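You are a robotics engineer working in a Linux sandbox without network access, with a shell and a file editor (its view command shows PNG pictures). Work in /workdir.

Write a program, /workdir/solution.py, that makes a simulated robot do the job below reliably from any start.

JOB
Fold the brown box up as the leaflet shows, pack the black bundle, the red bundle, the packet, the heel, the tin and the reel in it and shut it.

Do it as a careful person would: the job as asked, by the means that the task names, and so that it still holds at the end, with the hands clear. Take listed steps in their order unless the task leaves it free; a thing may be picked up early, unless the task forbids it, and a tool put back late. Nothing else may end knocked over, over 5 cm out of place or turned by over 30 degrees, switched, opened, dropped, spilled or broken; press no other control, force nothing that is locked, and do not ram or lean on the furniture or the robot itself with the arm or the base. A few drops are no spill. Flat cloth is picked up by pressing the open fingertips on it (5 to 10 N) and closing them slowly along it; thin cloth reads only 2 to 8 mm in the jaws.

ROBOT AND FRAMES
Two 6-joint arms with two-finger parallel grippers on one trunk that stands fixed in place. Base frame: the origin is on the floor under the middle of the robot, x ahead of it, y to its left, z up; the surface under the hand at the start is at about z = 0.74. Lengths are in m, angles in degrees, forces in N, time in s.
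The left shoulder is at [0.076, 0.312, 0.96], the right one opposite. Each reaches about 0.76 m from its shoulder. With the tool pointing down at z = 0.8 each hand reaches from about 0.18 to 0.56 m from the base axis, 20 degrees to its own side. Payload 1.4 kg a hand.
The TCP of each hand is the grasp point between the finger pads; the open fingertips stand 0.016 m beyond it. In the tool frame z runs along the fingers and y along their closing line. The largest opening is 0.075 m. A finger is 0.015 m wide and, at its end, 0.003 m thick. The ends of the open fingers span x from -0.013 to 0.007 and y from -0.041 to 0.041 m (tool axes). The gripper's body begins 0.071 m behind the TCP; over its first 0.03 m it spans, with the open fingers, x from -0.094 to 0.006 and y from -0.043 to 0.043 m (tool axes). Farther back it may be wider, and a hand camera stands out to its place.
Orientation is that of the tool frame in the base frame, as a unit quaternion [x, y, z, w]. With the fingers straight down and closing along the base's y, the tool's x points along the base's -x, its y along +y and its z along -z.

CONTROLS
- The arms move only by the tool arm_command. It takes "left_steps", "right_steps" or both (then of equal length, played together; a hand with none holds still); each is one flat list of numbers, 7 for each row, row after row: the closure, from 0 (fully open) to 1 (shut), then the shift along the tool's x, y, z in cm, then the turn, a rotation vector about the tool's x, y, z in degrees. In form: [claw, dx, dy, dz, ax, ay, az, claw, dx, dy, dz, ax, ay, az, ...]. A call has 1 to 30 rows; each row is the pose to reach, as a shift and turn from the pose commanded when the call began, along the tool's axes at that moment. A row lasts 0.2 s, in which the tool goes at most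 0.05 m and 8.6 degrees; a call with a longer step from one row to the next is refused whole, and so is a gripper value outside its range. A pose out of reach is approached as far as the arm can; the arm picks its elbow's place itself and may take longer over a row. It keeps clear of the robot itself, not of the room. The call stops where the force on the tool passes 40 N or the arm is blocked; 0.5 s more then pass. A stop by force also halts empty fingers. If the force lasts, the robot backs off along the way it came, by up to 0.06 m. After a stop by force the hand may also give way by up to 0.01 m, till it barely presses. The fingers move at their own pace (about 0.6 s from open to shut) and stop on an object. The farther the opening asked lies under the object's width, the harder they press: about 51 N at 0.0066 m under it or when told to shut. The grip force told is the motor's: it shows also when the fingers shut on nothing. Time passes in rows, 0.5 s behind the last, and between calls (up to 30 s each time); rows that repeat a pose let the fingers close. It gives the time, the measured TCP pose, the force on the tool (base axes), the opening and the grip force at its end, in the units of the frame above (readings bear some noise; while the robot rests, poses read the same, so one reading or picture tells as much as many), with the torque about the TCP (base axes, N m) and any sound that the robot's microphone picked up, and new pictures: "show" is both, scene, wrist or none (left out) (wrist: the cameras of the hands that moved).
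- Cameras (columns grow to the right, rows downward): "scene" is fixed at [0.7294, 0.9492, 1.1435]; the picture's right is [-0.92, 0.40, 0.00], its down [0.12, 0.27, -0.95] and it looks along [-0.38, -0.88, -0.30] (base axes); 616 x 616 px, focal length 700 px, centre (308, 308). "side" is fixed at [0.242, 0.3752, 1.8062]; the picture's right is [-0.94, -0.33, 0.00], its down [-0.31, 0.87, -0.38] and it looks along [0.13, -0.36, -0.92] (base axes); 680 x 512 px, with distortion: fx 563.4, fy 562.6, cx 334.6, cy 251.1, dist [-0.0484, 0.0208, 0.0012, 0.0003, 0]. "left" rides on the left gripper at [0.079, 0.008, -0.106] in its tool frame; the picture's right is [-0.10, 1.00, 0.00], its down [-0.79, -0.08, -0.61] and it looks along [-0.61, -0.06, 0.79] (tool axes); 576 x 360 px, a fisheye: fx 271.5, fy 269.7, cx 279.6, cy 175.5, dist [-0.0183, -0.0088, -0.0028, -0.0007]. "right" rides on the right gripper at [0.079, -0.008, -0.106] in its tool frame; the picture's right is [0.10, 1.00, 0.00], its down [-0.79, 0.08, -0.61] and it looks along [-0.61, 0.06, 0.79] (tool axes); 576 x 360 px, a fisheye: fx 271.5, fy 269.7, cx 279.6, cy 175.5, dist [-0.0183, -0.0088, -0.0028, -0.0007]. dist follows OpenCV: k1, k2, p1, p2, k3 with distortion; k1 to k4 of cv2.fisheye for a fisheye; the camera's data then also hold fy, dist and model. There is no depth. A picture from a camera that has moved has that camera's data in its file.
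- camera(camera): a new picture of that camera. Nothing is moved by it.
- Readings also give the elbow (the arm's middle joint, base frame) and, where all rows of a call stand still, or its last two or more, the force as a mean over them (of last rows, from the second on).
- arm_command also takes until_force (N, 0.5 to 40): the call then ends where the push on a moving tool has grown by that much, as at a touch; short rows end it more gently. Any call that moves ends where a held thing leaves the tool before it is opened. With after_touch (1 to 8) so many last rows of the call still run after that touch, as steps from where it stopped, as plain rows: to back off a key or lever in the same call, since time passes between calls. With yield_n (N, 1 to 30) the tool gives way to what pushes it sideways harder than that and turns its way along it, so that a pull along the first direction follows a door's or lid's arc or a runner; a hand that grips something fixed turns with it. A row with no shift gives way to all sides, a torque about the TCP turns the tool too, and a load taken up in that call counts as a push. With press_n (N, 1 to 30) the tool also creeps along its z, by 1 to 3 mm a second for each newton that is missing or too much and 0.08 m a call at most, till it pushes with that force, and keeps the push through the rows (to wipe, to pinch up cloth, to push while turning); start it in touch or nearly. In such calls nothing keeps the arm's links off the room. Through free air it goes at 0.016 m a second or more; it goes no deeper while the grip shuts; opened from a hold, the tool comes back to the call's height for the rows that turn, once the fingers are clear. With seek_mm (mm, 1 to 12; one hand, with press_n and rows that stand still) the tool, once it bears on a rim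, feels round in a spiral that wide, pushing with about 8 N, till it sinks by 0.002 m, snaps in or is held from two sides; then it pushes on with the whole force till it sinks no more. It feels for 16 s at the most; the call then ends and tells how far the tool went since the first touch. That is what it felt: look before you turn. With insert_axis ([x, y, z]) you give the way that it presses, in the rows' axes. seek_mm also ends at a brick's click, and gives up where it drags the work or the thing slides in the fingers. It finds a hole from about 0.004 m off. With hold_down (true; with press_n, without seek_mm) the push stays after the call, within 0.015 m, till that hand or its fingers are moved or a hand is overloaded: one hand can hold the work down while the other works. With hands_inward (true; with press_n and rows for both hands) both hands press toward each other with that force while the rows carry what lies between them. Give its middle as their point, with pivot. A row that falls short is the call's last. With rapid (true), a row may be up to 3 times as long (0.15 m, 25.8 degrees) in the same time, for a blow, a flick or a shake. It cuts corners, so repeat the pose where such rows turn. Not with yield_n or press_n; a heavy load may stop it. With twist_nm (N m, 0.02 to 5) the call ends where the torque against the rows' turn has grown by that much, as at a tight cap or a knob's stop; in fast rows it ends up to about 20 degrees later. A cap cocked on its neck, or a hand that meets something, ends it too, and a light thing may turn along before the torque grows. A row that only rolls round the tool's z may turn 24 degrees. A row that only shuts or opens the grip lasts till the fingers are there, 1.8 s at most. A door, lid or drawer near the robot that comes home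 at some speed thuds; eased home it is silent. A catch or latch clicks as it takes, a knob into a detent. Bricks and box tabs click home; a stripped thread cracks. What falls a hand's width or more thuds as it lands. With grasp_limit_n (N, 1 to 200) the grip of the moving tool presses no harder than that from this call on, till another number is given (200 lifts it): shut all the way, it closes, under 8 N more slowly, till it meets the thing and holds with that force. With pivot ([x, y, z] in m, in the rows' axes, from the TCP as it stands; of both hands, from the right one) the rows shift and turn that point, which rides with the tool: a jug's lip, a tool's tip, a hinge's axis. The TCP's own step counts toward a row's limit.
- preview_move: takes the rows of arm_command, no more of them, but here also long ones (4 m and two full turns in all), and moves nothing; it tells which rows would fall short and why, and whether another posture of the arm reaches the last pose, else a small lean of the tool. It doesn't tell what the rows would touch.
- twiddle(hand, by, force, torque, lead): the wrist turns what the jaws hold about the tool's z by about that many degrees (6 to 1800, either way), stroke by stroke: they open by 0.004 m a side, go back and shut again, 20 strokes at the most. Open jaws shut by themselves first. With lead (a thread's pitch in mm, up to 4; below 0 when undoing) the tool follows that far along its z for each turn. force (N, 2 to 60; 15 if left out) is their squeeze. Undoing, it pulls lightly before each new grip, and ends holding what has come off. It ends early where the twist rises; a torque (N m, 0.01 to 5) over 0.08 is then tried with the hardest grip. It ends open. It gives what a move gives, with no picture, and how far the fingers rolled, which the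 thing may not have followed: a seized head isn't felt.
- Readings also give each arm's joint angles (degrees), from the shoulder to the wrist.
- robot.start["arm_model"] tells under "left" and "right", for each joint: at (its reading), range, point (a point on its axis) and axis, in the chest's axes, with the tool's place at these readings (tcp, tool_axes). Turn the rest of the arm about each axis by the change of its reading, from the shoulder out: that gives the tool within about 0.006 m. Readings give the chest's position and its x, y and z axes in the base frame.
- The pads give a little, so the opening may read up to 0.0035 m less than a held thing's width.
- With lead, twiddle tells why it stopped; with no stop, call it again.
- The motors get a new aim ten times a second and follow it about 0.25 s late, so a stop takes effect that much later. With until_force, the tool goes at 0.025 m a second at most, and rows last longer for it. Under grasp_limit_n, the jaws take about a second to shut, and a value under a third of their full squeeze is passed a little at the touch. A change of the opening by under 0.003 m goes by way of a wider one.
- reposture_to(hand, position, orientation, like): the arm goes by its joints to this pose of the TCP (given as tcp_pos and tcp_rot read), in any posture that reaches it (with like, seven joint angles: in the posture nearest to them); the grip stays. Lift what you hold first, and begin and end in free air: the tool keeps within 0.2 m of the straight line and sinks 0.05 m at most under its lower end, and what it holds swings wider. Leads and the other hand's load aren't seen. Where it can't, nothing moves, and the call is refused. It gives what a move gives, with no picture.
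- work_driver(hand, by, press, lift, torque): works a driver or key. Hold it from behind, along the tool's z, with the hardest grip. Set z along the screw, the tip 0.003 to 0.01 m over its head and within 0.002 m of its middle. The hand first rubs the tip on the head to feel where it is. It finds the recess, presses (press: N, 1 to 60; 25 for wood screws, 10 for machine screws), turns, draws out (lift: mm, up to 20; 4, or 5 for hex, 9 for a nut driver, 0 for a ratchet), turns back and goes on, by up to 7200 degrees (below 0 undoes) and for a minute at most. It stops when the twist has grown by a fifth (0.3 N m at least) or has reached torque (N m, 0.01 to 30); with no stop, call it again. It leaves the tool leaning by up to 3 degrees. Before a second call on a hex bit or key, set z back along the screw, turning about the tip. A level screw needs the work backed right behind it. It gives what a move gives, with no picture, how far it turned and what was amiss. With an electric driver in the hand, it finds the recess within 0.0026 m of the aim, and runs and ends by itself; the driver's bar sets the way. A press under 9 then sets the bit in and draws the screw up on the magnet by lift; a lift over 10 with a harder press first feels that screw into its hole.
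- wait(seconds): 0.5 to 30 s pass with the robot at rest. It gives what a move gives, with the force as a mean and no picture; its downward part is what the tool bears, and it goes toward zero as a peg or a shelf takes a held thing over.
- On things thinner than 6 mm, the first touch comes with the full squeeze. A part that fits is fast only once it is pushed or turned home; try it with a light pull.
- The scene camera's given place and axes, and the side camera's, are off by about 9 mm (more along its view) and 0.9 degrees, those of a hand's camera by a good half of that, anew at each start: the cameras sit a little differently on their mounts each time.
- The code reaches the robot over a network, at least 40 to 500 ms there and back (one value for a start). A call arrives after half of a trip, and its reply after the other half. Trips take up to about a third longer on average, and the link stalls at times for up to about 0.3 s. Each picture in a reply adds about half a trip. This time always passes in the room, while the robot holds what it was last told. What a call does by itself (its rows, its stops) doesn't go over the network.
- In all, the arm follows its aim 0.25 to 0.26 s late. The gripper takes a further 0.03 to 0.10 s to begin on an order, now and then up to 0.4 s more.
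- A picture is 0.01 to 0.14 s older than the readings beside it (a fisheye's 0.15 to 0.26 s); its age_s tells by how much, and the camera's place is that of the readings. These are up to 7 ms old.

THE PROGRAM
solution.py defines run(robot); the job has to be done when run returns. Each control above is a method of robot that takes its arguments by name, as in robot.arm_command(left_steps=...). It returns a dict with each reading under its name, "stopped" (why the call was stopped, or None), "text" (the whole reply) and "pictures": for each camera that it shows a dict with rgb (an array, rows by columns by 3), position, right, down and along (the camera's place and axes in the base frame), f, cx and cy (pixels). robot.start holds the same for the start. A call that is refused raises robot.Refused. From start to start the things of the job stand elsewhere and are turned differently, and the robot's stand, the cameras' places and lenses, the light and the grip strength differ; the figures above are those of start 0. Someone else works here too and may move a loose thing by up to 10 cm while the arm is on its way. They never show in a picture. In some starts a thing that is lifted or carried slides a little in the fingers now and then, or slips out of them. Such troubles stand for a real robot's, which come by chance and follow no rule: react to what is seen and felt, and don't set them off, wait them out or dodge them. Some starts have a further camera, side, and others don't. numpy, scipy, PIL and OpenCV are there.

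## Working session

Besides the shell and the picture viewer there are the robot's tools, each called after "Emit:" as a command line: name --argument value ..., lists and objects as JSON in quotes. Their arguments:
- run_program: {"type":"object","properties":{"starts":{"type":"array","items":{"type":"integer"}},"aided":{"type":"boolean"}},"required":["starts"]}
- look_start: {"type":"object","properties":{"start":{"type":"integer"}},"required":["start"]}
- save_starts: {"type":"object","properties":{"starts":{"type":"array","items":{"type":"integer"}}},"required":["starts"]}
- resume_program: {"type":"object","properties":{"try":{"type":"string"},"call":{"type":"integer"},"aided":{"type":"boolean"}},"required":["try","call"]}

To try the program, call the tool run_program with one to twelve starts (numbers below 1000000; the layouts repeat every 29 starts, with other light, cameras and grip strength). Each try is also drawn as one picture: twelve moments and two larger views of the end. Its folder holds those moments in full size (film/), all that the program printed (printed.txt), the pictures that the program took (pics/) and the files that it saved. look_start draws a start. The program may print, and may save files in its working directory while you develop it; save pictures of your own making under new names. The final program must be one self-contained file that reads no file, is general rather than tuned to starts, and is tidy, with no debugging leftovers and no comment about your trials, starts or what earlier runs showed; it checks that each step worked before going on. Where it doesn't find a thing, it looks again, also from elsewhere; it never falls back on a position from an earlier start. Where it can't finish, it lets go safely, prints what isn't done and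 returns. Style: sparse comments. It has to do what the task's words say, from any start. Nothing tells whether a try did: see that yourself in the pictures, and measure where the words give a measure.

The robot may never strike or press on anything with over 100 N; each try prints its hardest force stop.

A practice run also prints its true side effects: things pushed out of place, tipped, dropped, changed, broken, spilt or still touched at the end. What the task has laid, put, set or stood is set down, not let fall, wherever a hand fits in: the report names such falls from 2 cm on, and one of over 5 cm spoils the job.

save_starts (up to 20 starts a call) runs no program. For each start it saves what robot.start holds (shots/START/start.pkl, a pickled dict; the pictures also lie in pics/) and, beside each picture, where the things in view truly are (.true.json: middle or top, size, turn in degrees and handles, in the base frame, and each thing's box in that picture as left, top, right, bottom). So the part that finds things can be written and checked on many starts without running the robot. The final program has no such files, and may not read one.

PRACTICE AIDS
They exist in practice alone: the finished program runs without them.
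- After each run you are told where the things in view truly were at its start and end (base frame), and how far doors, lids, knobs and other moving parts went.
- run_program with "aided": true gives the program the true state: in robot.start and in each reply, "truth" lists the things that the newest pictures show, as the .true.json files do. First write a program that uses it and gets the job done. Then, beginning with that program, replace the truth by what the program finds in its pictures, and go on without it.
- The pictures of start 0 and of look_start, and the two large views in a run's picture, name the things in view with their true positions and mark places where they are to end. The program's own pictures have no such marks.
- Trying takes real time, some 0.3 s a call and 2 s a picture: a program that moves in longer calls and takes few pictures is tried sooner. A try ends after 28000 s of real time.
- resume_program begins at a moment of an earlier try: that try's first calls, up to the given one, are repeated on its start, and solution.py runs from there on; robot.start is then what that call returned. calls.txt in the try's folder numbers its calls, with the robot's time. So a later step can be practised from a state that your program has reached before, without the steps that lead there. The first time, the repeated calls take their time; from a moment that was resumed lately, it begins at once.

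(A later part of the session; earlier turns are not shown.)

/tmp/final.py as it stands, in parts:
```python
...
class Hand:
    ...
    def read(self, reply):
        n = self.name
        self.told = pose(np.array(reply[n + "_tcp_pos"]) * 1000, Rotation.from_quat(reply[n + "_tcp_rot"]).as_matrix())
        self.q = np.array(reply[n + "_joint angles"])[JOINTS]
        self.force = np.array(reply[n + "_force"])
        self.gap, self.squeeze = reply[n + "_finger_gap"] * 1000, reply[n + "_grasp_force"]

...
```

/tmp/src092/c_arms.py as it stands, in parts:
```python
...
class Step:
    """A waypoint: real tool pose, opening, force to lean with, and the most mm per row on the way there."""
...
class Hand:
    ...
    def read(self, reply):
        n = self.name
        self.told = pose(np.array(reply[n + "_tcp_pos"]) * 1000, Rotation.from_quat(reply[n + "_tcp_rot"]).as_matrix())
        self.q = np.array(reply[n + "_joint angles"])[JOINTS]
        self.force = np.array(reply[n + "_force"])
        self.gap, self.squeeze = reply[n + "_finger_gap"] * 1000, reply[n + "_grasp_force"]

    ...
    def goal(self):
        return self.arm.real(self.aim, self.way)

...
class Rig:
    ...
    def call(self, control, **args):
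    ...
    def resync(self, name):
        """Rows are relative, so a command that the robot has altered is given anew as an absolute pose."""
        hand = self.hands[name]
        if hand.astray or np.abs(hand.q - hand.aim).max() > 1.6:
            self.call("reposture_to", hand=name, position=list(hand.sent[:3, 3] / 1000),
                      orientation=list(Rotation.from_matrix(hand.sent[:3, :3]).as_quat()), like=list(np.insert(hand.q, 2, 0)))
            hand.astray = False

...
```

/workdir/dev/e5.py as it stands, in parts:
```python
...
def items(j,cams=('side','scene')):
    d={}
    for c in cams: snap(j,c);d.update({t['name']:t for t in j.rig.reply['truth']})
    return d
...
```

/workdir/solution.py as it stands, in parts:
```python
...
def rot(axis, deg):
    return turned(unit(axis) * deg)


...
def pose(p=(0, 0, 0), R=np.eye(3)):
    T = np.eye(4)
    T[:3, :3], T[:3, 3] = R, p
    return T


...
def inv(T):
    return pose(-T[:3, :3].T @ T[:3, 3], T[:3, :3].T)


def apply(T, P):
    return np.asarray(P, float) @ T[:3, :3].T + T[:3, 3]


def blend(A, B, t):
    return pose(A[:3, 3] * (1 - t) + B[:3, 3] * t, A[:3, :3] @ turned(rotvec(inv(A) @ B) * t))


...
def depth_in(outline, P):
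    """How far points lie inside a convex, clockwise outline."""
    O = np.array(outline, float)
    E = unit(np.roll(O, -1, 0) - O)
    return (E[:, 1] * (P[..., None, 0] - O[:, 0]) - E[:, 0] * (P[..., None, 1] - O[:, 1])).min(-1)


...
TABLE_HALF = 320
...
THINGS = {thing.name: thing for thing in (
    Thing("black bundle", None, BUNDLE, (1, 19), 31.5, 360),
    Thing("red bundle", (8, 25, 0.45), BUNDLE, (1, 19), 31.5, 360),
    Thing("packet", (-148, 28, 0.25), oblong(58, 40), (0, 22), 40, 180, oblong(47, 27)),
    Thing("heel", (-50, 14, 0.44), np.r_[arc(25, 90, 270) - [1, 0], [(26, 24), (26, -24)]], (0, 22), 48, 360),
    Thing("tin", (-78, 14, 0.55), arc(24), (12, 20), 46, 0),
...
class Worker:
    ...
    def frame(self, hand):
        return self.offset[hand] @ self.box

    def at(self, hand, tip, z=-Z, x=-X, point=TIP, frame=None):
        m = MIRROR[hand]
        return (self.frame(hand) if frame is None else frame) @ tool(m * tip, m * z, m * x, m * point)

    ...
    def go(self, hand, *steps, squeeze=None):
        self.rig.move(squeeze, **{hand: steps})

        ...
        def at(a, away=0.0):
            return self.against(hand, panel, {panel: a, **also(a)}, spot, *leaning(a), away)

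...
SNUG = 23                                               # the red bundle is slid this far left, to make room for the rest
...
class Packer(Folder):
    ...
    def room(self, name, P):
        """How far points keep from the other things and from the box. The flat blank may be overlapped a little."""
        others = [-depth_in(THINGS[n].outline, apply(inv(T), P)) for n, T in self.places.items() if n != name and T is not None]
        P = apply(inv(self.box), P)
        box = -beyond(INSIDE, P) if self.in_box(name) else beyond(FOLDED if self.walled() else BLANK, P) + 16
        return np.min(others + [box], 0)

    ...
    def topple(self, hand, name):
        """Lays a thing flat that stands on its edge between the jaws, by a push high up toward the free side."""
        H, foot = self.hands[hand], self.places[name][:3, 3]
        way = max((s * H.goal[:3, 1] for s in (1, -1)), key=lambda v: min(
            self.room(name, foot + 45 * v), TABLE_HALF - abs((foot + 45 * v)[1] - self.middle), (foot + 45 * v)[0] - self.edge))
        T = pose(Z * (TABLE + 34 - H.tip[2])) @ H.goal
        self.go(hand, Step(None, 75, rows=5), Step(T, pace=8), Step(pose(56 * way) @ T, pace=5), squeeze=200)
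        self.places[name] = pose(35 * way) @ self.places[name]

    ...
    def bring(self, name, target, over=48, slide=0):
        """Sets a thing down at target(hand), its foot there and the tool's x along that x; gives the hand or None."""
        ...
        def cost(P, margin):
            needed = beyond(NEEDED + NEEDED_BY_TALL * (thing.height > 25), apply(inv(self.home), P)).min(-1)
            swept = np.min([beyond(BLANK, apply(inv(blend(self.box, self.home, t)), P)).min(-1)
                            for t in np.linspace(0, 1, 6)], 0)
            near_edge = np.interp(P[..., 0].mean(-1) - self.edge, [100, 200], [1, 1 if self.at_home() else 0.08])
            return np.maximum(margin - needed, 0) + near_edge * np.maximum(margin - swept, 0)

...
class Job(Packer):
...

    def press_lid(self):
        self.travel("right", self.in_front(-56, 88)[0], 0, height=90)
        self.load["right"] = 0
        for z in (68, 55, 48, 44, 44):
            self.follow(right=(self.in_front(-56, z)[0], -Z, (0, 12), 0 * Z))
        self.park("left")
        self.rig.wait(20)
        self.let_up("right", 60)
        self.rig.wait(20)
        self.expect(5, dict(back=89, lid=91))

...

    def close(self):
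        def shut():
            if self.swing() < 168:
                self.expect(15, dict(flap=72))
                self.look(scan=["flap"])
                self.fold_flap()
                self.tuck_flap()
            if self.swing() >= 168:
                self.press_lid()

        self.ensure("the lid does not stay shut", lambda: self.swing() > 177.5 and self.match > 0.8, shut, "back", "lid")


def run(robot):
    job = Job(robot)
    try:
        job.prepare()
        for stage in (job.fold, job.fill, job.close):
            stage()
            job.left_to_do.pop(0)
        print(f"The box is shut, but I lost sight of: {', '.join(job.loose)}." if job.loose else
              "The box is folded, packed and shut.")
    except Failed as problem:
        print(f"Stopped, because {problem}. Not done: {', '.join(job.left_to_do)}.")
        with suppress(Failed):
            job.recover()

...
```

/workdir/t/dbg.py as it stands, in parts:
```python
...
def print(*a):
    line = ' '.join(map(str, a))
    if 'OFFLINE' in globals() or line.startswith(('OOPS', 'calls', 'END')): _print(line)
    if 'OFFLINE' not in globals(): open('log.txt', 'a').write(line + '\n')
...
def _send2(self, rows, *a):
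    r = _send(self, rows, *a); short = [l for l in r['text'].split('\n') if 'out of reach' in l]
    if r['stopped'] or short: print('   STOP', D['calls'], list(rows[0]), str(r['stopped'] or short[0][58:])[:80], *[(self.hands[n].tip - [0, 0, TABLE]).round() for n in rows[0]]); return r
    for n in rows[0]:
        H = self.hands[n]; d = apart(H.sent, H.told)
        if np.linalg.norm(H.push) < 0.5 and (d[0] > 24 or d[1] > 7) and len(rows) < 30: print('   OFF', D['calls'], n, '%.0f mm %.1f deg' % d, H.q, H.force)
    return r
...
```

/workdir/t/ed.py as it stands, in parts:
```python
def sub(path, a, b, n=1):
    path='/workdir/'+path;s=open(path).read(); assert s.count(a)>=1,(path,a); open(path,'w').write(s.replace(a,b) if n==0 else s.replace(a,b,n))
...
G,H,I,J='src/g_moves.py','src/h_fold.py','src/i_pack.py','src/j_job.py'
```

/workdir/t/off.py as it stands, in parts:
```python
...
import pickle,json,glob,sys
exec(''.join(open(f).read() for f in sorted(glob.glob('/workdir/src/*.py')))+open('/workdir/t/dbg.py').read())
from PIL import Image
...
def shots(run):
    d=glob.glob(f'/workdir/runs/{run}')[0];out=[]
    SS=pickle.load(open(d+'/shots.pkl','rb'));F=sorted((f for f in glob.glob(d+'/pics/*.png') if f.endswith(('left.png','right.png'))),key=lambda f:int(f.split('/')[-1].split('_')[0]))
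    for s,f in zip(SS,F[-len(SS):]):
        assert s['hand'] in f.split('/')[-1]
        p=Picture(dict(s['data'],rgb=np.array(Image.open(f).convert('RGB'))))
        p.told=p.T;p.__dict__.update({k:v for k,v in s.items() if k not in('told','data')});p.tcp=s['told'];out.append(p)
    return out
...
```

```bash
cd /workdir && cat src/e_track.py
```

```text
# ---- seeing the box

def edge_pieces():
    """Short pieces of all cut edges and creases: panel, middle, half length along the edge, whether a crease."""
    def on_crease(name, p):
        _, at, axis, _ = PANELS[name]
        return np.linalg.norm(np.cross(p - [*at, MID], axis)) < 0.5

    out = []
    for i, (name, (parent, _, _, outline)) in enumerate(PANELS.items()):
        corners = np.c_[outline, np.full(len(outline), MID)]
        for a, b in zip(corners, np.roll(corners, -1, 0)):
            count = int(np.linalg.norm(b - a) / 15 + 0.4)
            for p in (a + (b - a) * (k + 0.5) / count for k in range(count)):
                if not any(PANELS[child][0] == name and on_crease(child, p) for child in HINGES):
                    tab = p[0] < -181 and 45 < abs(p[1]) < 75
                    out.append((i, p - 2.9 * tab * X, (b - a) / count / 2, bool(parent) and on_crease(name, p)))
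    return map(np.array, zip(*out))


def hangs_on(panel, hinge):
    return panel is not None and (panel == hinge or hangs_on(PANELS[panel][0], hinge))


PIECE_PANEL, PIECE_AT, PIECE_HALF, PIECE_CREASE = edge_pieces()
PIECE_PARENT = np.array([list(PANELS).index(panel[0] or "bottom") for panel in PANELS.values()])[PIECE_PANEL]
CARRIES = np.array([[hangs_on(panel, hinge) for hinge in HINGES] for panel in PANELS])
OFFSETS = np.arange(-12, 12.01, 0.5)


class Shape:
    """The box's panels and edges in the room."""

    def __init__(self, box, angles):
        self.frames = np.array([box @ F for F in frames(angles).values()])
        R, p = self.frames[PIECE_PANEL, :3, :3], self.frames[PIECE_PANEL, :3, 3]
        self.at, self.half = (R @ PIECE_AT[..., None])[..., 0] + p, (R @ PIECE_HALF[..., None])[..., 0]
        self.normal, self.parent_normal = R[..., 2], self.frames[PIECE_PARENT, :3, 2]
        self.pivots = np.array([apply(F, [*PANELS[n][1], MID]) for n, F in zip(HINGES, self.frames[1:])])
        self.axes = np.array([F[:3, :3] @ PANELS[n][2] for n, F in zip(HINGES, self.frames[1:])])

    def hit(self, eye, P):
        """How far from the eye the rays through these points first meet a panel."""
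        rays, first = unit(P - eye), np.full(P.shape[:-1], np.inf)
        for F, (_, _, _, outline) in zip(self.frames, PANELS.values()):
            origin, along = apply(inv(F), eye), rays @ F[:3, :3]
            far = (MID - origin[2]) / (along[..., 2] + 1e-9)
            met = (far > 0) & (depth_in(outline, origin + along * far[..., None]) > -0.5)
            first = np.where(met, np.minimum(first, far), first)
        return first

    def surface(self, step=22):
        grid = np.stack(np.meshgrid(np.arange(-176, 320, step), np.arange(-143, 150, step), MID), -1).reshape(-1, 3)
        return np.concatenate([apply(F, grid[depth_in(panel[3], grid) > 3])
                               for F, panel in zip(self.frames, PANELS.values())])


class Edges:
    """The pieces of edge that a camera should see: outline against the room, or a line between card and card."""

    def __init__(self, picture, camera, shape, among=True):
        eye = camera[:3, 3]
        view = shape.at - eye
        across = unit(np.cross(view, shape.half))
        beside = np.stack([0 * across, 4.5 * across, -4.5 * across])
        hit = shape.hit(eye, shape.at + beside)
        plus, minus = np.isfinite(hit[1:])
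        px = picture.project(shape.at, camera)
        keep = among & (hit[0] > np.linalg.norm(view, axis=1) - 2.5) & (plus | minus) & picture.inside(px)
        keep &= np.linalg.norm(np.cross(unit(view), unit(shape.half)), axis=1) > 0.15
        self.picture, self.index, self.outline = picture, np.flatnonzero(keep), (plus != minus)[keep]
        outward = np.cross(shape.normal, shape.half)
        across = (across * np.where(np.where(plus == minus, (across * outward).sum(1) < 0, plus), -1, 1)[:, None])[keep]
        view, normal, parent, crease = view[keep], shape.normal[keep], shape.parent_normal[keep], PIECE_CREASE[keep]
        thick = MID * np.where(crease, 1, np.abs((normal * across).sum(1)))
        self.broadside = ramp(np.abs((normal * unit(view)).sum(1)), 0.05, 0.3)
        facing, parent_facing = (-np.sign((n * view).sum(1, keepdims=True)) for n in (normal, parent))
        cut_shows = ~crease & ((outward[keep] * view).sum(1) < 0)
        corner = np.where(crease[:, None], 1.2 * unit(normal + parent) * np.where(facing == parent_facing, facing, -1),
                          normal * facing * ~cut_shows[:, None])
        self.at = shape.at[keep] + np.where(self.outline[:, None], across * thick[:, None], MID * corner)
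        thick = np.where(self.outline, 0, np.where(crease, 1.2, thick * cut_shows))
        self.px = picture.project(self.at[:, None] + shape.half[keep, None] * np.linspace(-0.7, 0.7, 4)[:, None], camera)
        along = unit(self.px[:, -1] - self.px[:, 0])
        normal = np.c_[along[:, 1], -along[:, 0]]
        moved = picture.project(self.at[:, None] + np.r_[np.eye(3) * 0.1, np.zeros((1, 3))], camera)
        slope = ((moved[:, :3] - moved[:, 3:]) * normal[:, None]).sum(-1) / 0.1
        self.scale = np.abs((slope * across).sum(1))
        sign = np.sign((slope * across).sum(1))[:, None]
        self.normal, self.slope, self.width = normal * sign, slope * sign, thick * self.scale

    def profile(self, image, offsets):
        px = self.px[:, :, None] + self.normal[:, None, None] * offsets[:, None, :, None]
        return sample(image, px).mean(1)

    def score(self, offsets):
        """From 0 to 1, how much each piece looks like its edge when shifted across by these pixels."""
        picture = self.picture
        span = np.maximum(self.width + 1.1, offsets[:, 1] - offsets[:, 0])[:, None]
        inner, outer = (self.profile(picture.card, offsets + s * (span + 1.5)) for s in (-1, 1))
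        near, far = (self.profile(picture.card, offsets + s * span) for s in (-1, 1))
        a, b, c = (self.profile(picture.light, offsets + s * span) for s in (-1, 0, 1))
        outline = np.clip(near - far, 0, 1) * ramp(inner, 0.3, 0.7) * ramp(outer, 0.7, 0.3)
        contrast = np.abs(a - c) + 2 * np.maximum(np.minimum(a, c) - b, 0)
        line = contrast / (contrast + 0.15) * ramp(np.where(a > c, inner, outer), 0.3, 0.7)
        line *= np.where(PIECE_CREASE[self.index, None], 1, ramp(inner, 0.4, 0.8))
        return np.where(self.outline[:, None], outline, line) * (self.profile(picture.free, offsets) > 0.9)


class Sighting:
    """Fits the box's pose, its fold angles and a small error of each camera's pose to pictures."""

    def __init__(self, pictures, box, angles, box_sigma, angle_sigma, camera_sigma):
        self.pictures, self.start = pictures, (box, np.array([angles[n] for n in HINGES]))
        self.sigma = np.r_[box_sigma, [angle_sigma[n] for n in HINGES], np.tile(camera_sigma, len(pictures))]
        self.set(np.zeros(len(self.sigma)))

    def set(self, x):
        self.x = x
        self.box = self.start[0] @ nudge(x[:6])
        self.angles = dict(zip(HINGES, self.start[1] + x[6:20]))
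        self.cameras = [pose(p.tip) @ nudge(e) @ pose(-p.tip) @ p.T for p, e in zip(self.pictures, x[20:].reshape(-1, 6))]
        self.shape = Shape(self.box, self.angles)

    def edges(self, among=True):
        return [Edges(p, camera, self.shape, among) for p, camera in zip(self.pictures, self.cameras)]

    def jacobian(self, i, edges):
        g, P, R = edges.slope, edges.at, self.start[0][:3, :3]
        J = np.zeros((len(g), len(self.x)))
        J[:, :6] = np.c_[g @ R, np.radians(np.cross(P - self.box[:3, 3], g)) @ R]
        swing = np.cross(self.shape.axes, P[:, None] - self.shape.pivots)
        J[:, 6:20] = np.radians((swing * g[:, None]).sum(-1)) * CARRIES[PIECE_PANEL[edges.index]]
        J[:, 20 + 6 * i:26 + 6 * i] = -np.c_[g, np.radians(np.cross(P - self.pictures[i].tip, g))]
        return J

    def refine(self, rounds=12, spread=None):
        """Matches edges within a window that narrows as the fit gets surer."""
        prior = np.diag(1 / self.sigma ** 2)
        window = np.diag(self.sigma ** 2) if spread is None else spread
        for _ in range(rounds):
            H, b, matched, expected = prior.copy(), -prior @ self.x, 0, 0
            for i, edges in enumerate(self.edges()):
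                if not len(edges.index):
                    continue
                J = self.jacobian(i, edges)
                noise = np.where(edges.outline, 0.35 + 0.3 * edges.scale, 0.5 + 0.9 * edges.scale)
                doubt = np.sqrt(np.minimum(((J @ window) * J).sum(1), 900) + noise ** 2)
                offsets = OFFSETS * np.maximum(doubt / 4.5, 0.4)[:, None]
                near = np.exp(-0.5 * (offsets / doubt[:, None]) ** 2)
                weight = edges.score(offsets) ** 3 * near + 1e-9
                total = weight.sum(1)
                shift = (weight * offsets).sum(1) / total
                spreading = (weight * (offsets - shift[:, None]) ** 2).sum(1) / total
                sure = weight.max(1) / (weight.max(1) + np.where(edges.outline, 0.03, 0.02))
                w = sure / (noise ** 2 + 0.5 * spreading + 0.15 * doubt ** 2) * np.clip(1 - spreading / doubt ** 2, 0.1, 1)
                H += J.T @ (J * w[:, None])
                b += J.T @ (w * shift)
                clear = edges.outline & (sample(edges.picture.free, edges.px).min(1) > 0.9)
                matched, expected = matched + (sure[clear] > 0.6).sum(), expected + clear.sum()
            self.covariance = np.linalg.inv(H)
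            self.set(self.x + self.covariance @ b)
            window = 0.4 * window + 0.6 * self.covariance
        self.matched, self.share = matched, matched / max(expected, 1)
        self.doubt = dict(zip(HINGES, np.sqrt(np.diag(self.covariance))[6:20]))
        return self

    def scan(self, hinge, values):
        """Jumps to the angle at which the hinge's panels match best, if the fit has settled at another."""
        k, scores = HINGES.index(hinge), []
        among = CARRIES[PIECE_PANEL, k] & ~(PIECE_CREASE & (PIECE_PANEL == k + 1))
        for value in values:
            shape, total = Shape(self.box, {**self.angles, hinge: value}), 0
            for edges in (Edges(p, camera, shape, among) for p, camera in zip(self.pictures, self.cameras)):
                if len(edges.index):
                    score = edges.score(np.outer(0.5 + edges.scale, [-1, 0, 1])).max(1)
                    total += (score - 0.35) @ (edges.broadside * (sample(edges.picture.free, edges.px).min(1) > 0.9))
            scores.append(total - 0.6 * np.log1p(((value - self.start[1][k]) / self.sigma[6 + k]) ** 2))
        best = values[np.argmax(scores)]
        if abs(best - self.angles[hinge]) > 4:
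            self.start[1][k], self.x[6 + k] = best, 0
            self.set(self.x)
            self.refine(5, self.covariance + np.diag(np.eye(len(self.x))[6 + k] * 9))


def search_box(pictures, box, angles, reach, turn):
    """The place on the table near `box` at which most of the box's surface falls on card in the pictures."""
    points = Shape(pose(0 * Z, rot(Z, -heading(box[:3, 0])) @ box[:3, :3]), angles).surface()
    votes = [cv2.blur(np.where(p.light > np.log(60), 2 * p.card - 1, p.card) * p.free, (5, 5)) for p in pictures]
    random = np.random.default_rng(0)
    middle, spread = np.array([*box[:2, 3], heading(box[:3, 0])]), np.array([reach, reach, turn], float) / 2
    for count in (900, 300, 300, 200, 200, 200):
        tries = middle + spread * random.normal(size=(count, 3))
        P = np.array([apply(pose([x, y, box[2, 3]], rot(Z, yaw)), points) for x, y, yaw in tries])
        score = sum(sample(vote, p.project(P)).sum(1) for p, vote in zip(pictures, votes))
        best = tries[np.argsort(-score)[:12]]
        middle, spread = best.mean(0), 1.3 * best.std(0) + 0.1 * spread
    return pose([*middle[:2], box[2, 3]], rot(Z, middle[2] - heading(box[:3, 0])) @ box[:3, :3])


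def calibrate(hands, sightings, box):
    """Fits the arms' errors and the blank's place to the camera poses measured against the blank."""
    n = len(Arm.SIGMA)
    views = [(s.pictures[0], inv(s.box) @ s.cameras[0] @ inv(hands[s.pictures[0].hand].mount),
              np.linalg.inv(np.linalg.cholesky(3 * s.covariance[20:, 20:] + np.diag(np.repeat([1.2, 0.4], 3) ** 2))))
             for s in sightings]

    def place(x):
        return box @ pose([x[-3], x[-2], 0], rot(Z, x[-1]))

    def residual(x):
        for i, hand in enumerate(hands.values()):
            hand.arm.set_error(x[i * n:(i + 1) * n])
        out, B = [], place(x)
        for picture, seen, weight in views:
            T, S = hands[picture.hand].arm.real(picture.q, picture.way), B @ seen
            turn = np.degrees(cv2.Rodrigues(T[:3, :3] @ S[:3, :3].T)[0].ravel())
            out.append(weight @ np.r_[apply(T, TIP) - apply(S, TIP), turn])
        return np.concatenate(out)

    x = np.zeros(2 * n + 3)
    for scale in (10, 3, 1.5, 1.5):
        x = robust_step(residual, x, np.r_[Arm.SIGMA, Arm.SIGMA, 30, 30, 5], scale)
    return place(x), np.abs(residual(x)).reshape(-1, 6).max(1)
```

```bash
cd /workdir && python3 - <<'EOF'
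import ast
s=open('/tmp/final.py').read();t=ast.parse(s)
st={n.attr for n in ast.walk(t) if isinstance(n,ast.Attribute) and isinstance(n.ctx,ast.Store)}
ld={n.attr for n in ast.walk(t) if isinstance(n,ast.Attribute) and isinstance(n.ctx,ast.Load)}
print('attrs never read',st-ld)
for i,l in enumerate(s.split('\n')):
    if len(l)>125: print(i+1,l)
EOF
for d in runs/092_start*; do grep -h "press_lid" $d/log.txt | tail -1 | cut -c1-120; tail -4 $d/log.txt | grep look | tail -1| cut -c1-140; done; grep -n "#" /tmp/final.py | grep -v "^[0-9]*:# ----" | cut -c1-160
```

```text
attrs never read {'force'}
522                       orientation=list(Rotation.from_matrix(hand.sent[:3, :3]).as_quat()), like=list(np.insert(hand.q, 2, 0)))
1617         others = [-depth_in(THINGS[n].outline, apply(inv(T), P)) for n, T in self.places.items() if n != name and T is not None]
1694             self.go(hand, Step(pose(7 * Z) @ T, pace=4), Step(pose(shift + 7 * Z) @ T, pace=10), Step(pose(shift) @ T, pace=4))
1709             self.room(name, foot + 45 * v), TABLE_HALF - abs((foot + 45 * v)[1] - self.middle), (foot + 45 * v)[0] - self.edge))
1776             self.go(hand, Step(at(4, x, y), rows=2), Step(at(4, x, slide), pace=4), Step(at(0, x, slide), push=-1.5 * Z, rows=2))
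1845         total = cost(P, 5) + 0.1 * np.maximum(45 - room, 0) + 0.005 * np.abs(spots[:, :2, 3] - self.places[name][:2, 3]).sum(1)
1863             path = [blend(first, self.home, t) for t in np.linspace(0, min(1, 90 / longest), int(min(longest, 90) / 12) + 2)[1:]]
1910         hand = self.bring(name, lambda hand: self.frame(hand) @ pose([x, y, 3], rot(Z, toward)), 80, SNUG * (name == "red bundle"))
#674 press_lid  g75.0/0.0 (391,-17) y21 t0 flap=85 lid=95
#677 look ensure lr n138 s0.99 box err [1, 0, 0] 0 Lbear=89(-5) Rfear=90(-6) Rwing=91(-5)
#648 press_lid  g75.0/0.0 (401,-5) y28 t0 lid=95 flap=85
#651 look ensure lr n133 s0.96 box err [2, 0, 0] 1 top=80(+7) Lbear=90(-4) Rfear=90(-6) Rwing=90(-9)
#678 press_lid  g74.9/0.1 (387,-22) y21 t0 lid=95 flap=85
#681 look ensure lr n140 s0.98 box err [1, 1, 0] 0 top=80(+7) Rfear=90(-6)
#702 press_lid  g75.0/0.1 (384,9) y25 t0 flap=85 lid=95
#705 look ensure lr n143 s0.99 box err [0, -1, 0] -0 Rfear=90(-7)
#594 press_lid  g75.1/0.0 (398,-16) y23 t0 flap=85 lid=95
#597 look ensure lr n140 s0.98 box err [2, 1, 0] 0 top=80(+7) Rfear=90(-7)
#640 press_lid  g75.3/0.0 (400,-10) y22 t0 lid=95 flap=85
#643 look ensure lr n126 s0.99 box err [1, -1, 0] 0 Rfear=90(-8)
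#687 press_lid  g74.9/0.1 (402,-16) y27 t0 flap=85 lid=95
#690 look ensure lr n143 s0.97 box err [2, 0, 0] 0 top=82(+5) Lbear=89(-4) Rfear=90(-6)
#684 press_lid  g75.0/0.0 (389,-21) y21 t0 flap=85 lid=95
#687 look ensure lr n141 s0.98 box err [0, 1, 0] -0 Lbear=89(-5) Rfear=90(-6)
#609 press_lid  g74.7/0.0 (390,-21) y22 t0 lid=95 flap=85
#612 look ensure lr n139 s0.99 box err [-1, 1, 0] -0 Lbear=89(-4) Rfear=90(-6)
#760 press_lid  g75.2/0.1 (386,-8) y28 t0 flap=85 lid=95
#763 look ensure lr n144 s0.99 box err [1, 0, 0] 0 Lbear=90(-4) Rfear=90(-6)
#665 press_lid  g74.8/0.0 (383,-10) y24 t0 flap=85 lid=95
#668 look ensure lr n147 s0.95 box err [2, -4, 0] 0 front=90(-9) top=81(+6) Lbear=89(+8) Rfear=90(-7)
#627 press_lid  g74.8/0.0 (393,-20) y20 t0 flap=85 lid=95
#630 look ensure lr n140 s0.98 box err [1, -1, 0] 0 top=79(+8) Lbear=89(-5) Rfear=90(-6) Rwing=91(-4)
20:TIP = np.array([3.0, 0.0, 14.5])                        # shut fingertips in the tool frame
181:CARD = np.array([0.175, -0.23])                         # tint: logs of red and of blue over green
252:STICK = np.array([0.15, 1.2, 0.8, 0.82, 0.85, 0.9])     # joint friction as an angle
254:GAIN = np.radians([80, 80, 80, 10, 10, 10])             # joint stiffness, N m per degree
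255:PLAY = np.array([-0.15, 0.0, 0.1, -0.4, -0.55, -0.85])  # backlash
563:MID = 1.5                                               # half the card's thickness
909:        if not self.colour:                             # what is dark beyond the table tells little
973:# Fingertip places over the table with their leans, for the survey and for measuring the arms' errors.
982:STANDING = [6, 6, 0.3, 0.2, 0.2, 2]                     # how far a box on the table may have moved unseen
1186:EARS = {"front": 76, "back": 85}                        # flatter ears jam their wall
1194:    curled = False                                      # whether the front strip has been rolled before
1371:            if stuck > 2:                               # let an ear that was swung inward spring back
1536:SNUG = 23                                               # the red bundle is slid this far left, to make room for the rest
1537:# Rectangles of the box frame that the blank and the low grippers need: x from and to, half width.
1689:            shift *= min(1, 90 / np.linalg.norm(shift)) if T[2, 2] > -0.77 else 1     # the camera is low when leaning far
```

```bash
cd /workdir && for s in 59 66 78 98; do tail -19 runs/092_start$s/log.txt | grep "fol\|waited\|tuck" | cut -c1-170; echo; done; python3 - <<'EOF'
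import pickle,glob
for d in sorted(glob.glob('/workdir/runs/092_start*')):
    S=pickle.load(open(d+'/shots.pkl','rb'));t={}
    for s in S[-2:]: t.update(s['truth'])
    print(d[-2:],{n[10:]:(v['now'],round(v['centre'][2]*1000)) for n,v in t.items() if 'now' in v and n[10:] in('lid','back wall','lid flap')})
print({k:v for k,v in t['brown box lid'].items()} if 'brown box lid' in t else list(t))
EOF
```

```text
     fol l 3.9 [41 49 64][36 65] r 1.5 [-65 -38  56][-67  57] back=nan lid=79 flap=104 [390. -17.]
     fol l 3.9 [41 48 62][36 63] r 1.5 [-67 -38  50][-67  51] back=nan lid=81 flap=102 [390. -17.]
     fol l 3.9 [41 49 61][35 62] r 1.5 [-67 -38  48][-67  49] back=nan lid=82 flap=102 [390. -17.]
     fol l 3.9 [41 49 59][35 61] r 0.0 [-74 -44  61][-80  56] back=nan lid=84 flap=92 [390. -17.]
     fol l 3.9 [41 49 56][35 58] r 0.0 [-100  -38   88][-100   88] back=87 lid=89 flap=90 [390. -17.]
     fol l 3.9 [40 49 55][34 56] r 0.0 [-102  -36   85][-100   88] back=87 lid=90 flap=89 [390. -17.]
#664 tuck_flap  g0.0/0.0 (390,-17) y21 t0 lid=90 flap=89
     fol r 0.0 [-60 -39  65][-56  68] back=nan lid=90 flap=89 [390. -17.]
     fol r 0.0 [-59 -41  54][-56  55] back=nan lid=93 flap=87 [390. -17.]
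     fol r 0.0 [-58 -39  48][-56  48] back=nan lid=95 flap=85 [390. -17.]
     fol r 0.7 [-58 -39  47][-56  44] back=nan lid=95 flap=85 [390. -17.]
     fol r 1.3 [-59 -40  47][-56  44] back=nan lid=95 flap=85 [390. -17.]
#672    waited (391,-17) y21 t0 flap=85 lid=95 Lwing=91
#674    waited (391,-17) y21 t0 flap=85 lid=95 Lwing=91

     fol l 4.4 [42 47 65][36 65] r 1.9 [-66 -38  56][-66  56] back=nan lid=81 flap=102 [384.   8.]
     fol l 4.4 [42 48 63][36 64] r 1.9 [-67 -39  50][-66  51] back=nan lid=82 flap=102 [384.   8.]
     fol l 4.8 [42 48 63][36 62] r 1.8 [-66 -38  49][-66  49] back=nan lid=83 flap=103 [384.   8.]
     fol l 4.2 [41 47 57][35 61] r 0.0 [-75 -43  59][-80  56] back=nan lid=91 flap=89 [384.   8.]
     fol l 4.2 [41 47 58][35 58] r 0.0 [-99 -39  89][-100   88] back=88 lid=91 flap=88 [384.   8.]
     fol l 4.4 [41 48 56][34 56] r 0.0 [-100  -38   88][-100   88] back=88 lid=91 flap=88 [384.   8.]
#692 tuck_flap  g0.0/0.1 (384,8) y25 t0 lid=92 flap=88
     fol r 0.0 [-61 -39  64][-56  68] back=nan lid=92 flap=87 [384.   8.]
     fol r 0.0 [-60 -39  52][-56  55] back=nan lid=92 flap=87 [384.   8.]
     fol r 0.0 [-58 -41  48][-56  48] back=nan lid=94 flap=86 [384.   8.]
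     fol r 0.4 [-58 -40  46][-56  44] back=nan lid=95 flap=85 [384.   8.]
     fol r 0.7 [-58 -40  45][-56  44] back=nan lid=95 flap=85 [384.   8.]
#700    waited (384,9) y25 t0 flap=85 lid=95 Lwing=91
#702    waited (384,9) y25 t0 flap=85 lid=95 Lwing=91

     fol l 4.1 [43 48 63][36 64] r 1.6 [-66 -40  56][-67  55] back=nan lid=80 flap=107 [389. -22.]
     fol l 4.0 [42 48 61][36 63] r 1.7 [-68 -40  50][-67  51] back=nan lid=82 flap=104 [389. -22.]
     fol l 4.4 [42 48 62][35 61] r 1.7 [-67 -38  49][-67  49] back=nan lid=83 flap=104 [389. -22.]
     fol l 3.7 [42 48 56][35 61] r 0.0 [-77 -44  61][-80  56] back=nan lid=90 flap=90 [389. -22.]
     fol l 3.7 [44 48 57][35 58] r 0.0 [-99 -39  89][-100   88] back=87 lid=91 flap=88 [389. -22.]
     fol l 3.9 [43 48 56][34 56] r 0.0 [-99 -37  89][-100   88] back=87 lid=91 flap=88 [389. -22.]
#674 tuck_flap  g0.1/0.0 (389,-22) y21 t0 lid=91 flap=88
     fol r 0.0 [-59 -39  66][-56  68] back=nan lid=91 flap=88 [389. -22.]
     fol r 0.0 [-58 -38  54][-56  55] back=nan lid=92 flap=87 [389. -22.]
     fol r 0.2 [-57 -40  49][-56  48] back=nan lid=94 flap=86 [389. -22.]
     fol r 0.7 [-57 -40  47][-56  44] back=88 lid=95 flap=85 [389. -22.]
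     fol r 1.3 [-57 -40  47][-56  44] back=88 lid=95 flap=85 [389. -22.]
#682    waited (389,-21) y21 t0 flap=85 lid=95 Lwing=90
#684    waited (389,-21) y21 t0 flap=85 lid=95 Lwing=90

     fol l 3.1 [43 48 62][36 62] r 1.6 [-67 -38  58][-68  56] back=nan lid=84 flap=97 [392. -20.]
     fol l 2.7 [41 48 58][35 61] r 1.7 [-69 -40  53][-68  51] back=nan lid=88 flap=92 [392. -20.]
     fol l 2.5 [42 48 58][35 59] r 1.6 [-67 -39  53][-68  49] back=nan lid=89 flap=91 [392. -20.]
     fol l 2.5 [43 48 58][35 61] r 0.0 [-78 -45  62][-80  56] back=nan lid=89 flap=90 [392. -20.]
     fol l 2.5 [41 48 56][35 58] r 0.0 [-98 -38  92][-100   88] back=87 lid=90 flap=89 [392. -20.]
     fol l 2.5 [42 48 55][34 56] r 0.0 [-100  -36   88][-100   88] back=87 lid=91 flap=89 [392. -20.]
#617 tuck_flap  g0.1/0.0 (392,-20) y20 t0 lid=91 flap=89
     fol r 0.0 [-59 -38  68][-56  68] back=nan lid=91 flap=88 [392. -20.]
     fol r 0.0 [-59 -38  55][-56  55] back=nan lid=92 flap=88 [392. -20.]
     fol r 0.5 [-59 -39  50][-56  48] back=nan lid=94 flap=86 [392. -20.]
     fol r 1.0 [-58 -39  47][-56  44] back=nan lid=95 flap=85 [392. -20.]
     fol r 1.6 [-58 -39  47][-56  44] back=nan lid=95 flap=85 [393. -20.]
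#625    waited (393,-20) y20 t0 flap=85 lid=95 Lwing=89
#627    waited (393,-20) y20 t0 flap=85 lid=95 Lwing=89

59 {}
60 {}
64 {}
66 {}
67 {}
70 {}
77 {}
78 {}
81 {}
84 {}
86 {}
98 {}
['brown box', 'black bundle', 'brown box inside', 'red bundle', 'packet', 'heel', 'tin', 'reel', 'brown box right front ear', 'brown box left side', 'brown box left lid wing', 'brown box right side', 'brown box right lid wing', 'brown box wall top', 'brown box left back ear', 'brown box front wall']
```

```bash
cd /workdir && cat > /tmp/e3.py <<'EOF'
exec(open('/workdir/t/ed.py').read())
C='src/c_arms.py'
sub(C,'''        self.force = np.array(reply[n + "_force"])\n''','')
sub(C,'''            self.call("reposture_to", hand=name, position=list(hand.sent[:3, 3] / 1000),
                      orientation=list(Rotation.from_matrix(hand.sent[:3, :3]).as_quat()), like=list(np.insert(hand.q, 2, 0)))
''','''            self.call("reposture_to", hand=name, position=list(hand.sent[:3, 3] / 1000), like=list(np.insert(hand.q, 2, 0)),
                      orientation=list(Rotation.from_matrix(hand.sent[:3, :3]).as_quat()))
''')
sub('t/dbg.py',', H.q, H.force)',', H.q)')
sub(I,'''        others = [-depth_in(THINGS[n].outline, apply(inv(T), P)) for n, T in self.places.items() if n != name and T is not None]
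''','''        others = [-depth_in(THINGS[n].outline, apply(inv(T), P)) for n, T in self.places.items()
                  if n != name and T is not None]
''')
sub(I,'''            self.go(hand, Step(pose(7 * Z) @ T, pace=4), Step(pose(shift + 7 * Z) @ T, pace=10), Step(pose(shift) @ T, pace=4))
''','''            self.go(hand, Step(pose(7 * Z) @ T, pace=4), Step(pose(shift + 7 * Z) @ T, pace=10),
                    Step(pose(shift) @ T, pace=4))
''')
sub(I,'''        way = max((s * H.goal[:3, 1] for s in (1, -1)), key=lambda v: min(
            self.room(name, foot + 45 * v), TABLE_HALF - abs((foot + 45 * v)[1] - self.middle), (foot + 45 * v)[0] - self.edge))
''','''
        def free(way):
            p = foot + 45 * way
            return min(self.room(name, p), TABLE_HALF - abs(p[1] - self.middle), p[0] - self.edge)

        way = max(H.goal[:3, 1], -H.goal[:3, 1], key=free)
''')
sub(I,'''            self.go(hand, Step(at(4, x, y), rows=2), Step(at(4, x, slide), pace=4), Step(at(0, x, slide), push=-1.5 * Z, rows=2))
''','''            self.go(hand, Step(at(4, x, y), rows=2), Step(at(4, x, slide), pace=4),
                    Step(at(0, x, slide), push=-1.5 * Z, rows=2))
''')
sub(I,'''        total = cost(P, 5) + 0.1 * np.maximum(45 - room, 0) + 0.005 * np.abs(spots[:, :2, 3] - self.places[name][:2, 3]).sum(1)
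''','''        far = np.abs(spots[:, :2, 3] - self.places[name][:2, 3]).sum(1)
        total = cost(P, 5) + 0.1 * np.maximum(45 - room, 0) + 0.005 * far
''')
sub(I,'''            path = [blend(first, self.home, t) for t in np.linspace(0, min(1, 90 / longest), int(min(longest, 90) / 12) + 2)[1:]]
''','''            stretch = min(longest, 90)
            path = [blend(first, self.home, t) for t in np.linspace(0, stretch / longest, int(stretch / 12) + 2)[1:]]
''')
sub(I,'''        hand = self.bring(name, lambda hand: self.frame(hand) @ pose([x, y, 3], rot(Z, toward)), 80, SNUG * (name == "red bundle"))
''','''        slot = pose([x, y, 3], rot(Z, toward))
        hand = self.bring(name, lambda hand: self.frame(hand) @ slot, 80, SNUG * (name == "red bundle"))
''')
sub(J,'''    def press_lid(self):
''','''    def press_lid(self, low):
        """Presses the lid's front edge down to this height, and gives it time to spring back."""
''')
sub(J,"for z in (68, 55, 48, 44, 44):","for z in (68, 56, low, low, low):")
sub(J,'''    def close(self):
        def shut():''','''    def close(self):
        heights = iter((50, 45, 44, 44))

        def shut():''')
sub(J,"self.press_lid()","self.press_lid(next(heights))")
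sub(J,'''    except Failed as problem:
        print(f"Stopped, because {problem}.''','''    except Exception as problem:
        print(f"Stopped, because {problem}.''')
EOF
python3 /tmp/e3.py && timeout 550 python3 t/d3.py "[(355,-30)]" 2>&1 | tail -4 | cut -c1-200; cat src/*.py > solution.py; python3 -c "import ast;ast.parse(open('solution.py').read())"; tail -32 solution.py; python3 -c "print([ (s,s%29) for s in (1015,2033,3051,4069,5087,6105,7123,8141,9159,10177,11195,12213)])"
```

```text
FAILED close the lid does not stay shut
355 -30 {'r:shift_box<flap_in': (5, 5)}
                return
        if any(T is not None for T in self.places.values()):
            raise Failed(f"these are not in the box: {', '.join(self.loose)}")

    def close(self):
        heights = iter((50, 45, 44, 44))

        def shut():
            if self.swing() < 168:
                self.expect(15, dict(flap=72))
                self.look(scan=["flap"])
                self.fold_flap()
                self.tuck_flap()
            if self.swing() >= 168:
                self.press_lid(next(heights))

        self.ensure("the lid does not stay shut", lambda: self.swing() > 177.5 and self.match > 0.8, shut, "back", "lid")


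def run(robot):
    job = Job(robot)
    try:
        job.prepare()
        for stage in (job.fold, job.fill, job.close):
            stage()
            job.left_to_do.pop(0)
        print(f"The box is shut, but I lost sight of: {', '.join(job.loose)}." if job.loose else
              "The box is folded, packed and shut.")
    except Exception as problem:
        print(f"Stopped, because {problem}. Not done: {', '.join(job.left_to_do)}.")
        with suppress(Failed):
            job.recover()
[(1015, 0), (2033, 3), (3051, 6), (4069, 9), (5087, 12), (6105, 15), (7123, 18), (8141, 21), (9159, 24), (10177, 27), (11195, 1), (12213, 4)]
```

Emit:
run_program --starts '[290,1293,2295,3282,4299,5317,6306,7322,8338,9325,10312,11328]'

```text
start 290: the program ran to its end; ended at 1342 s after 597 calls; force stops 1, the hardest at 40 N; side effects: none; picture: runs/093_start290/film.png
truly, at the start (base frame, m): brown box middle [0.304, 0.002, 0.741], turned -93.0 degrees; black bundle middle [0.366, 0.256, 0.75], turned 17.0 degrees; brown box inside top [0.306, 0.001, 0.743], turned -93.0 degrees; red bundle middle [0.257, -0.262, 0.75], turned -96.0 degrees; packet middle [0.507, 0.242, 0.751], turned 58.0 degrees; heel middle [0.569, -0.206, 0.751], turned -49.0 degrees; tin middle [0.361, -0.247, 0.75], turned -85.0 degrees; reel middle [0.651, 0.274, 0.755], turned 37.0 degrees; brown box right back ear middle [0.401, -0.134, 0.741], turned to 0.0 degrees (shut 90.0, open 0.0); brown box right side middle [0.298, -0.13, 0.741], turned to 0.0 degrees (shut 90.0, open 0.0); brown box right lid wing middle [0.504, -0.129, 0.741], turned to 0.0 degrees (shut 90.0, open 0.0); brown box right front ear middle [0.193, -0.124, 0.741], turned to -0.0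 degrees (shut 90.0, open 0.0); brown box back wall middle [0.408, -0.003, 0.741], turned to -0.0 degrees (shut 90.0, open 0.0); brown box lid middle [0.506, -0.008, 0.741], turned to 0.0 degrees (shut 90.0, open 0.0); brown box front wall middle [0.201, 0.006, 0.741], turned to -0.0 degrees (shut 90.0, open 0.0); brown box wall top middle [0.173, 0.008, 0.741], turned to -0.0 degrees (shut 90.0, open 0.0)
truly, at the end (base frame, m): brown box middle [0.385, 0.006, 0.741], turned -68.0 degrees; black bundle middle [0.38, 0.034, 0.753], turned 108.0 degrees; brown box inside top [0.386, 0.006, 0.743], turned -68.0 degrees; red bundle middle [0.399, -0.007, 0.753], turned -70.0 degrees; packet middle [0.337, 0.062, 0.754], turned 21.0 degrees; heel middle [0.384, -0.07, 0.754], turned 24.0 degrees; tin middle [0.447, -0.042, 0.753], turned 6.0 degrees; reel middle [0.392, 0.082, 0.758], turned -6.0 degrees; brown box left lid wing middle [0.351, 0.102, 0.769], turned to 91.3 degrees (shut 90.0, open 0.0); brown box left side middle [0.345, 0.105, 0.766], turned to 89.7 degrees (shut 90.0, open 0.0); brown box right front ear middle [0.343, -0.094, 0.766], turned to 89.6 degrees (shut 90.0, open 0.0); brown box left back ear middle [0.426, 0.107, 0.766], turned to 90.2 degrees (shut 90.0, open 0.0); brown box right side middle [0.424, -0.093, 0.766], turned to 89.7 degrees (shut 90.0, open 0.0); brown box right lid wing middle [0.427, -0.087, 0.769], turned to 90.7 degrees (shut 90.0, open 0.0); brown box wall top middle [0.314, -0.022, 0.791], turned to 80.6 degrees (shut 90.0, open 0.0); brown box left front ear middle [0.286, 0.049, 0.766], turned to 89.6 degrees (shut 90.0, open 0.0)
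truly, parts that move: brown box right back ear turns from 90 (shut) to 0 (open) degrees: 0 at the start, -11.8 to 166.7 on the way, 91.4 at the end; brown box right side turns from 90 (shut) to 0 (open) degrees: 0 at the start, 0 to 140.3 on the way, 89.7 at the end; brown box right lid wing turns from 90 (shut) to 0 (open) degrees: 0 at the start, 0 to 159.6 on the way, 90.7 at the end; brown box right front ear turns from 90 (shut) to 0 (open) degrees: -0 at the start, -11.9 to 148.8 on the way, 89.6 at the end; brown box back wall turns from 90 (shut) to 0 (open) degrees: -0 at the start, -0.6 to 90.6 on the way, 87.8 at the end; brown box lid turns from 90 (shut) to 0 (open) degrees: 0 at the start, -0.1 to 94.6 on the way, 94.4 at the end; brown box front wall turns from 90 (shut) to 0 (open) degrees: -0 at the start, -0 to 90.6 on the way, 89.5 at the end; brown box wall top turns from 90 (shut) to 0 (open) degrees: -0 at the start, -0 to 98.4 on the way, 80.6 at the end
The box is folded, packed and shut.

start 1293: the program ran to its end; ended at 1234 s after 624 calls; force stops 2, the hardest at 40 N; side effects: none; picture: runs/093_start1293/film.png
truly, at the start (base frame, m): brown box middle [0.411, 0.011, 0.741], turned -87.0 degrees; black bundle middle [0.266, 0.263, 0.75], turned 41.0 degrees; brown box inside top [0.413, 0.011, 0.743], turned -87.0 degrees; red bundle middle [0.258, -0.293, 0.75], turned -11.0 degrees; packet middle [0.618, 0.263, 0.751], turned 145.0 degrees; heel middle [0.469, -0.181, 0.751], turned 151.0 degrees; tin middle [0.417, -0.29, 0.75], turned -37.0 degrees; reel middle [0.459, 0.259, 0.755], turned -71.0 degrees; brown box left front ear middle [0.299, 0.136, 0.741], turned to -0.0 degrees (shut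 90.0, open 0.0); brown box front wall middle [0.307, 0.006, 0.741], turned to -0.0 degrees (shut 90.0, open 0.0); brown box left side middle [0.404, 0.142, 0.741], turned to 0.0 degrees (shut 90.0, open 0.0); brown box wall top middle [0.279, 0.004, 0.741], turned to -0.0 degrees (shut 90.0, open 0.0); brown box inner wall middle [0.252, 0.003, 0.741], turned to -0.0 degrees (shut 90.0, open 0.0); yellow duster middle [0.323, -0.577, 0.74]; brown box left back ear middle [0.507, 0.147, 0.741], turned to 0.0 degrees (shut 90.0, open 0.0); brown box back wall middle [0.515, 0.017, 0.741], turned to -0.0 degrees (shut 90.0, open 0.0)
truly, at the end (base frame, m): brown box middle [0.384, 0.005, 0.741], turned -66.0 degrees; black bundle middle [0.375, 0.033, 0.753], turned 112.0 degrees; brown box inside top [0.386, 0.006, 0.743], turned -66.0 degrees; red bundle middle [0.397, -0.006, 0.753], turned -65.0 degrees; packet middle [0.336, 0.06, 0.754], turned -156.0 degrees; heel middle [0.384, -0.071, 0.754], turned -159.0 degrees; tin middle [0.44, -0.043, 0.753], turned 54.0 degrees; brown box right front ear middle [0.347, -0.096, 0.766], turned to 89.6 degrees (shut 90.0, open 0.0); brown box left lid wing middle [0.347, 0.1, 0.769], turned to 90.7 degrees (shut 90.0, open 0.0); brown box left side middle [0.341, 0.103, 0.766], turned to 89.6 degrees (shut 90.0, open 0.0); brown box right side middle [0.428, -0.092, 0.766], turned to 89.6 degrees (shut 90.0, open 0.0); brown box left back ear middle [0.422, 0.108, 0.766], turned to 89.8 degrees (shut 90.0, open 0.0); brown box right lid wing middle [0.43, -0.086, 0.769], turned to 90.9 degrees (shut 90.0, open 0.0); brown box wall top middle [0.315, -0.026, 0.791], turned to 78.4 degrees (shut 90.0, open 0.0); brown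 box left front ear middle [0.284, 0.045, 0.766], turned to 89.6 degrees (shut 90.0, open 0.0); brown box front wall middle [0.312, -0.027, 0.766], turned to 89.5 degrees (shut 90.0, open 0.0)
truly, parts that move: brown box left front ear turns from 90 (shut) to 0 (open) degrees: -0 at the start, -34.2 to 147.7 on the way, 89.6 at the end; brown box front wall turns from 90 (shut) to 0 (open) degrees: -0 at the start, -0 to 90.6 on the way, 89.5 at the end; brown box left side turns from 90 (shut) to 0 (open) degrees: 0 at the start, 0 to 148.1 on the way, 89.6 at the end; brown box wall top turns from 90 (shut) to 0 (open) degrees: -0 at the start, -0 to 98.5 on the way, 78.4 at the end; brown box inner wall turns from 90 (shut) to 0 (open) degrees: -0 at the start, -0 to 111.8 on the way, 100.6 at the end; brown box left back ear turns from 90 (shut) to 0 (open) degrees: 0 at the start, -34.1 to 166.2 on the way, 89.8 at the end; brown box back wall turns from 90 (shut) to 0 (open) degrees: -0 at the start, -1 to 90.7 on the way, 87.5 at the end; brown box right front ear turns from 90 (shut) to 0 (open) degrees: -0 at the start, -14.5 to 150.3 on the way, 89.6 at the end
The box is folded, packed and shut.

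start 2295: the program ran to its end; ended at 1428 s after 603 calls; force stops 1, the hardest at 40 N; side effects: none; picture: runs/093_start2295/film.png
truly, at the start (base frame, m): brown box middle [0.391, 0.046, 0.741], turned -108.0 degrees; black bundle middle [0.586, 0.332, 0.75], turned 157.0 degrees; brown box inside top [0.393, 0.046, 0.743], turned -108.0 degrees; red bundle middle [0.274, -0.235, 0.75], turned 85.0 degrees; packet middle [0.477, 0.256, 0.751], turned -82.0 degrees; heel middle [0.649, -0.241, 0.751], turned -158.0 degrees; tin middle [0.277, -0.15, 0.75], turned 81.0 degrees; reel middle [0.566, 0.236, 0.755], turned -17.0 degrees; yellow duster middle [0.323, -0.576, 0.74]; grey heel lift middle [0.592, 0.73, 0.744], turned -94.0 degrees; brown box left front ear middle [0.332, 0.203, 0.741], turned to -0.0 degrees (shut 90.0, open 0.0); brown box right side middle [0.35, -0.079, 0.741], turned to 0.0 degrees (shut 90.0, open 0.0); brown box left side middle [0.432, 0.171, 0.741], turned to 0.0 degrees (shut 90.0, open 0.0); orange heel lift middle [0.591, 0.815, 0.744], turned -83.0 degrees; brown box right back ear middle [0.449, -0.11, 0.741], turned to 0.0 degrees (shut 90.0, open 0.0)
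truly, at the end (base frame, m): brown box middle [0.402, -0.01, 0.741], turned -69.0 degrees; black bundle middle [0.398, 0.021, 0.753], turned 111.0 degrees; brown box inside top [0.403, -0.01, 0.743], turned -69.0 degrees; red bundle middle [0.414, -0.021, 0.753], turned 110.0 degrees; packet middle [0.354, 0.045, 0.754], turned 21.0 degrees; heel middle [0.399, -0.085, 0.754], turned 19.0 degrees; tin middle [0.459, -0.06, 0.753], turned 174.0 degrees; reel middle [0.408, 0.066, 0.758], turned -64.0 degrees; brown box right front ear middle [0.359, -0.11, 0.766], turned to 89.6 degrees (shut 90.0, open 0.0); brown box left side middle [0.363, 0.089, 0.766], turned to 89.7 degrees (shut 90.0, open 0.0); brown box left lid wing middle [0.369, 0.087, 0.768], turned to 89.9 degrees (shut 90.0, open 0.0); brown box right side middle [0.44, -0.11, 0.766], turned to 89.7 degrees (shut 90.0, open 0.0); brown box right lid wing middle [0.443, -0.103, 0.768], turned to 91.1 degrees (shut 90.0, open 0.0); brown box wall top middle [0.331, -0.038, 0.791], turned to 78.5 degrees (shut 90.0, open 0.0); brown box left back ear middle [0.444, 0.091, 0.766], turned to 89.5 degrees (shut 90.0, open 0.0); brown box left front ear middle [0.303, 0.034, 0.766], turned to 89.6 degrees (shut 90.0, open 0.0)
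truly, parts that move: brown box left front ear turns from 90 (shut) to 0 (open) degrees: -0 at the start, -34 to 143.5 on the way, 89.6 at the end; brown box right side turns from 90 (shut) to 0 (open) degrees: 0 at the start, 0 to 143.3 on the way, 89.7 at the end; brown box left side turns from 90 (shut) to 0 (open) degrees: 0 at the start, 0 to 148.1 on the way, 89.7 at the end; brown box right back ear turns from 90 (shut) to 0 (open) degrees: 0 at the start, -20.2 to 172 on the way, 100.3 at the end; brown box wall top turns from 90 (shut) to 0 (open) degrees: -0 at the start, -0 to 98.2 on the way, 78.5 at the end; brown box inner wall turns from 90 (shut) to 0 (open) degrees: -0 at the start, -0 to 112.7 on the way, 100.5 at the end; brown box front wall turns from 90 (shut) to 0 (open) degrees: -0 at the start, -0 to 90.7 on the way, 89.5 at the end; brown box right front ear turns from 90 (shut) to 0 (open) degrees: -0 at the start, -20.2 to 148.2 on the way, 89.6 at the end
The box is folded, packed and shut.

start 3282: the program ran to its end; ended at 1542 s after 615 calls; force stops 0; side effects: none; picture: runs/093_start3282/film.png
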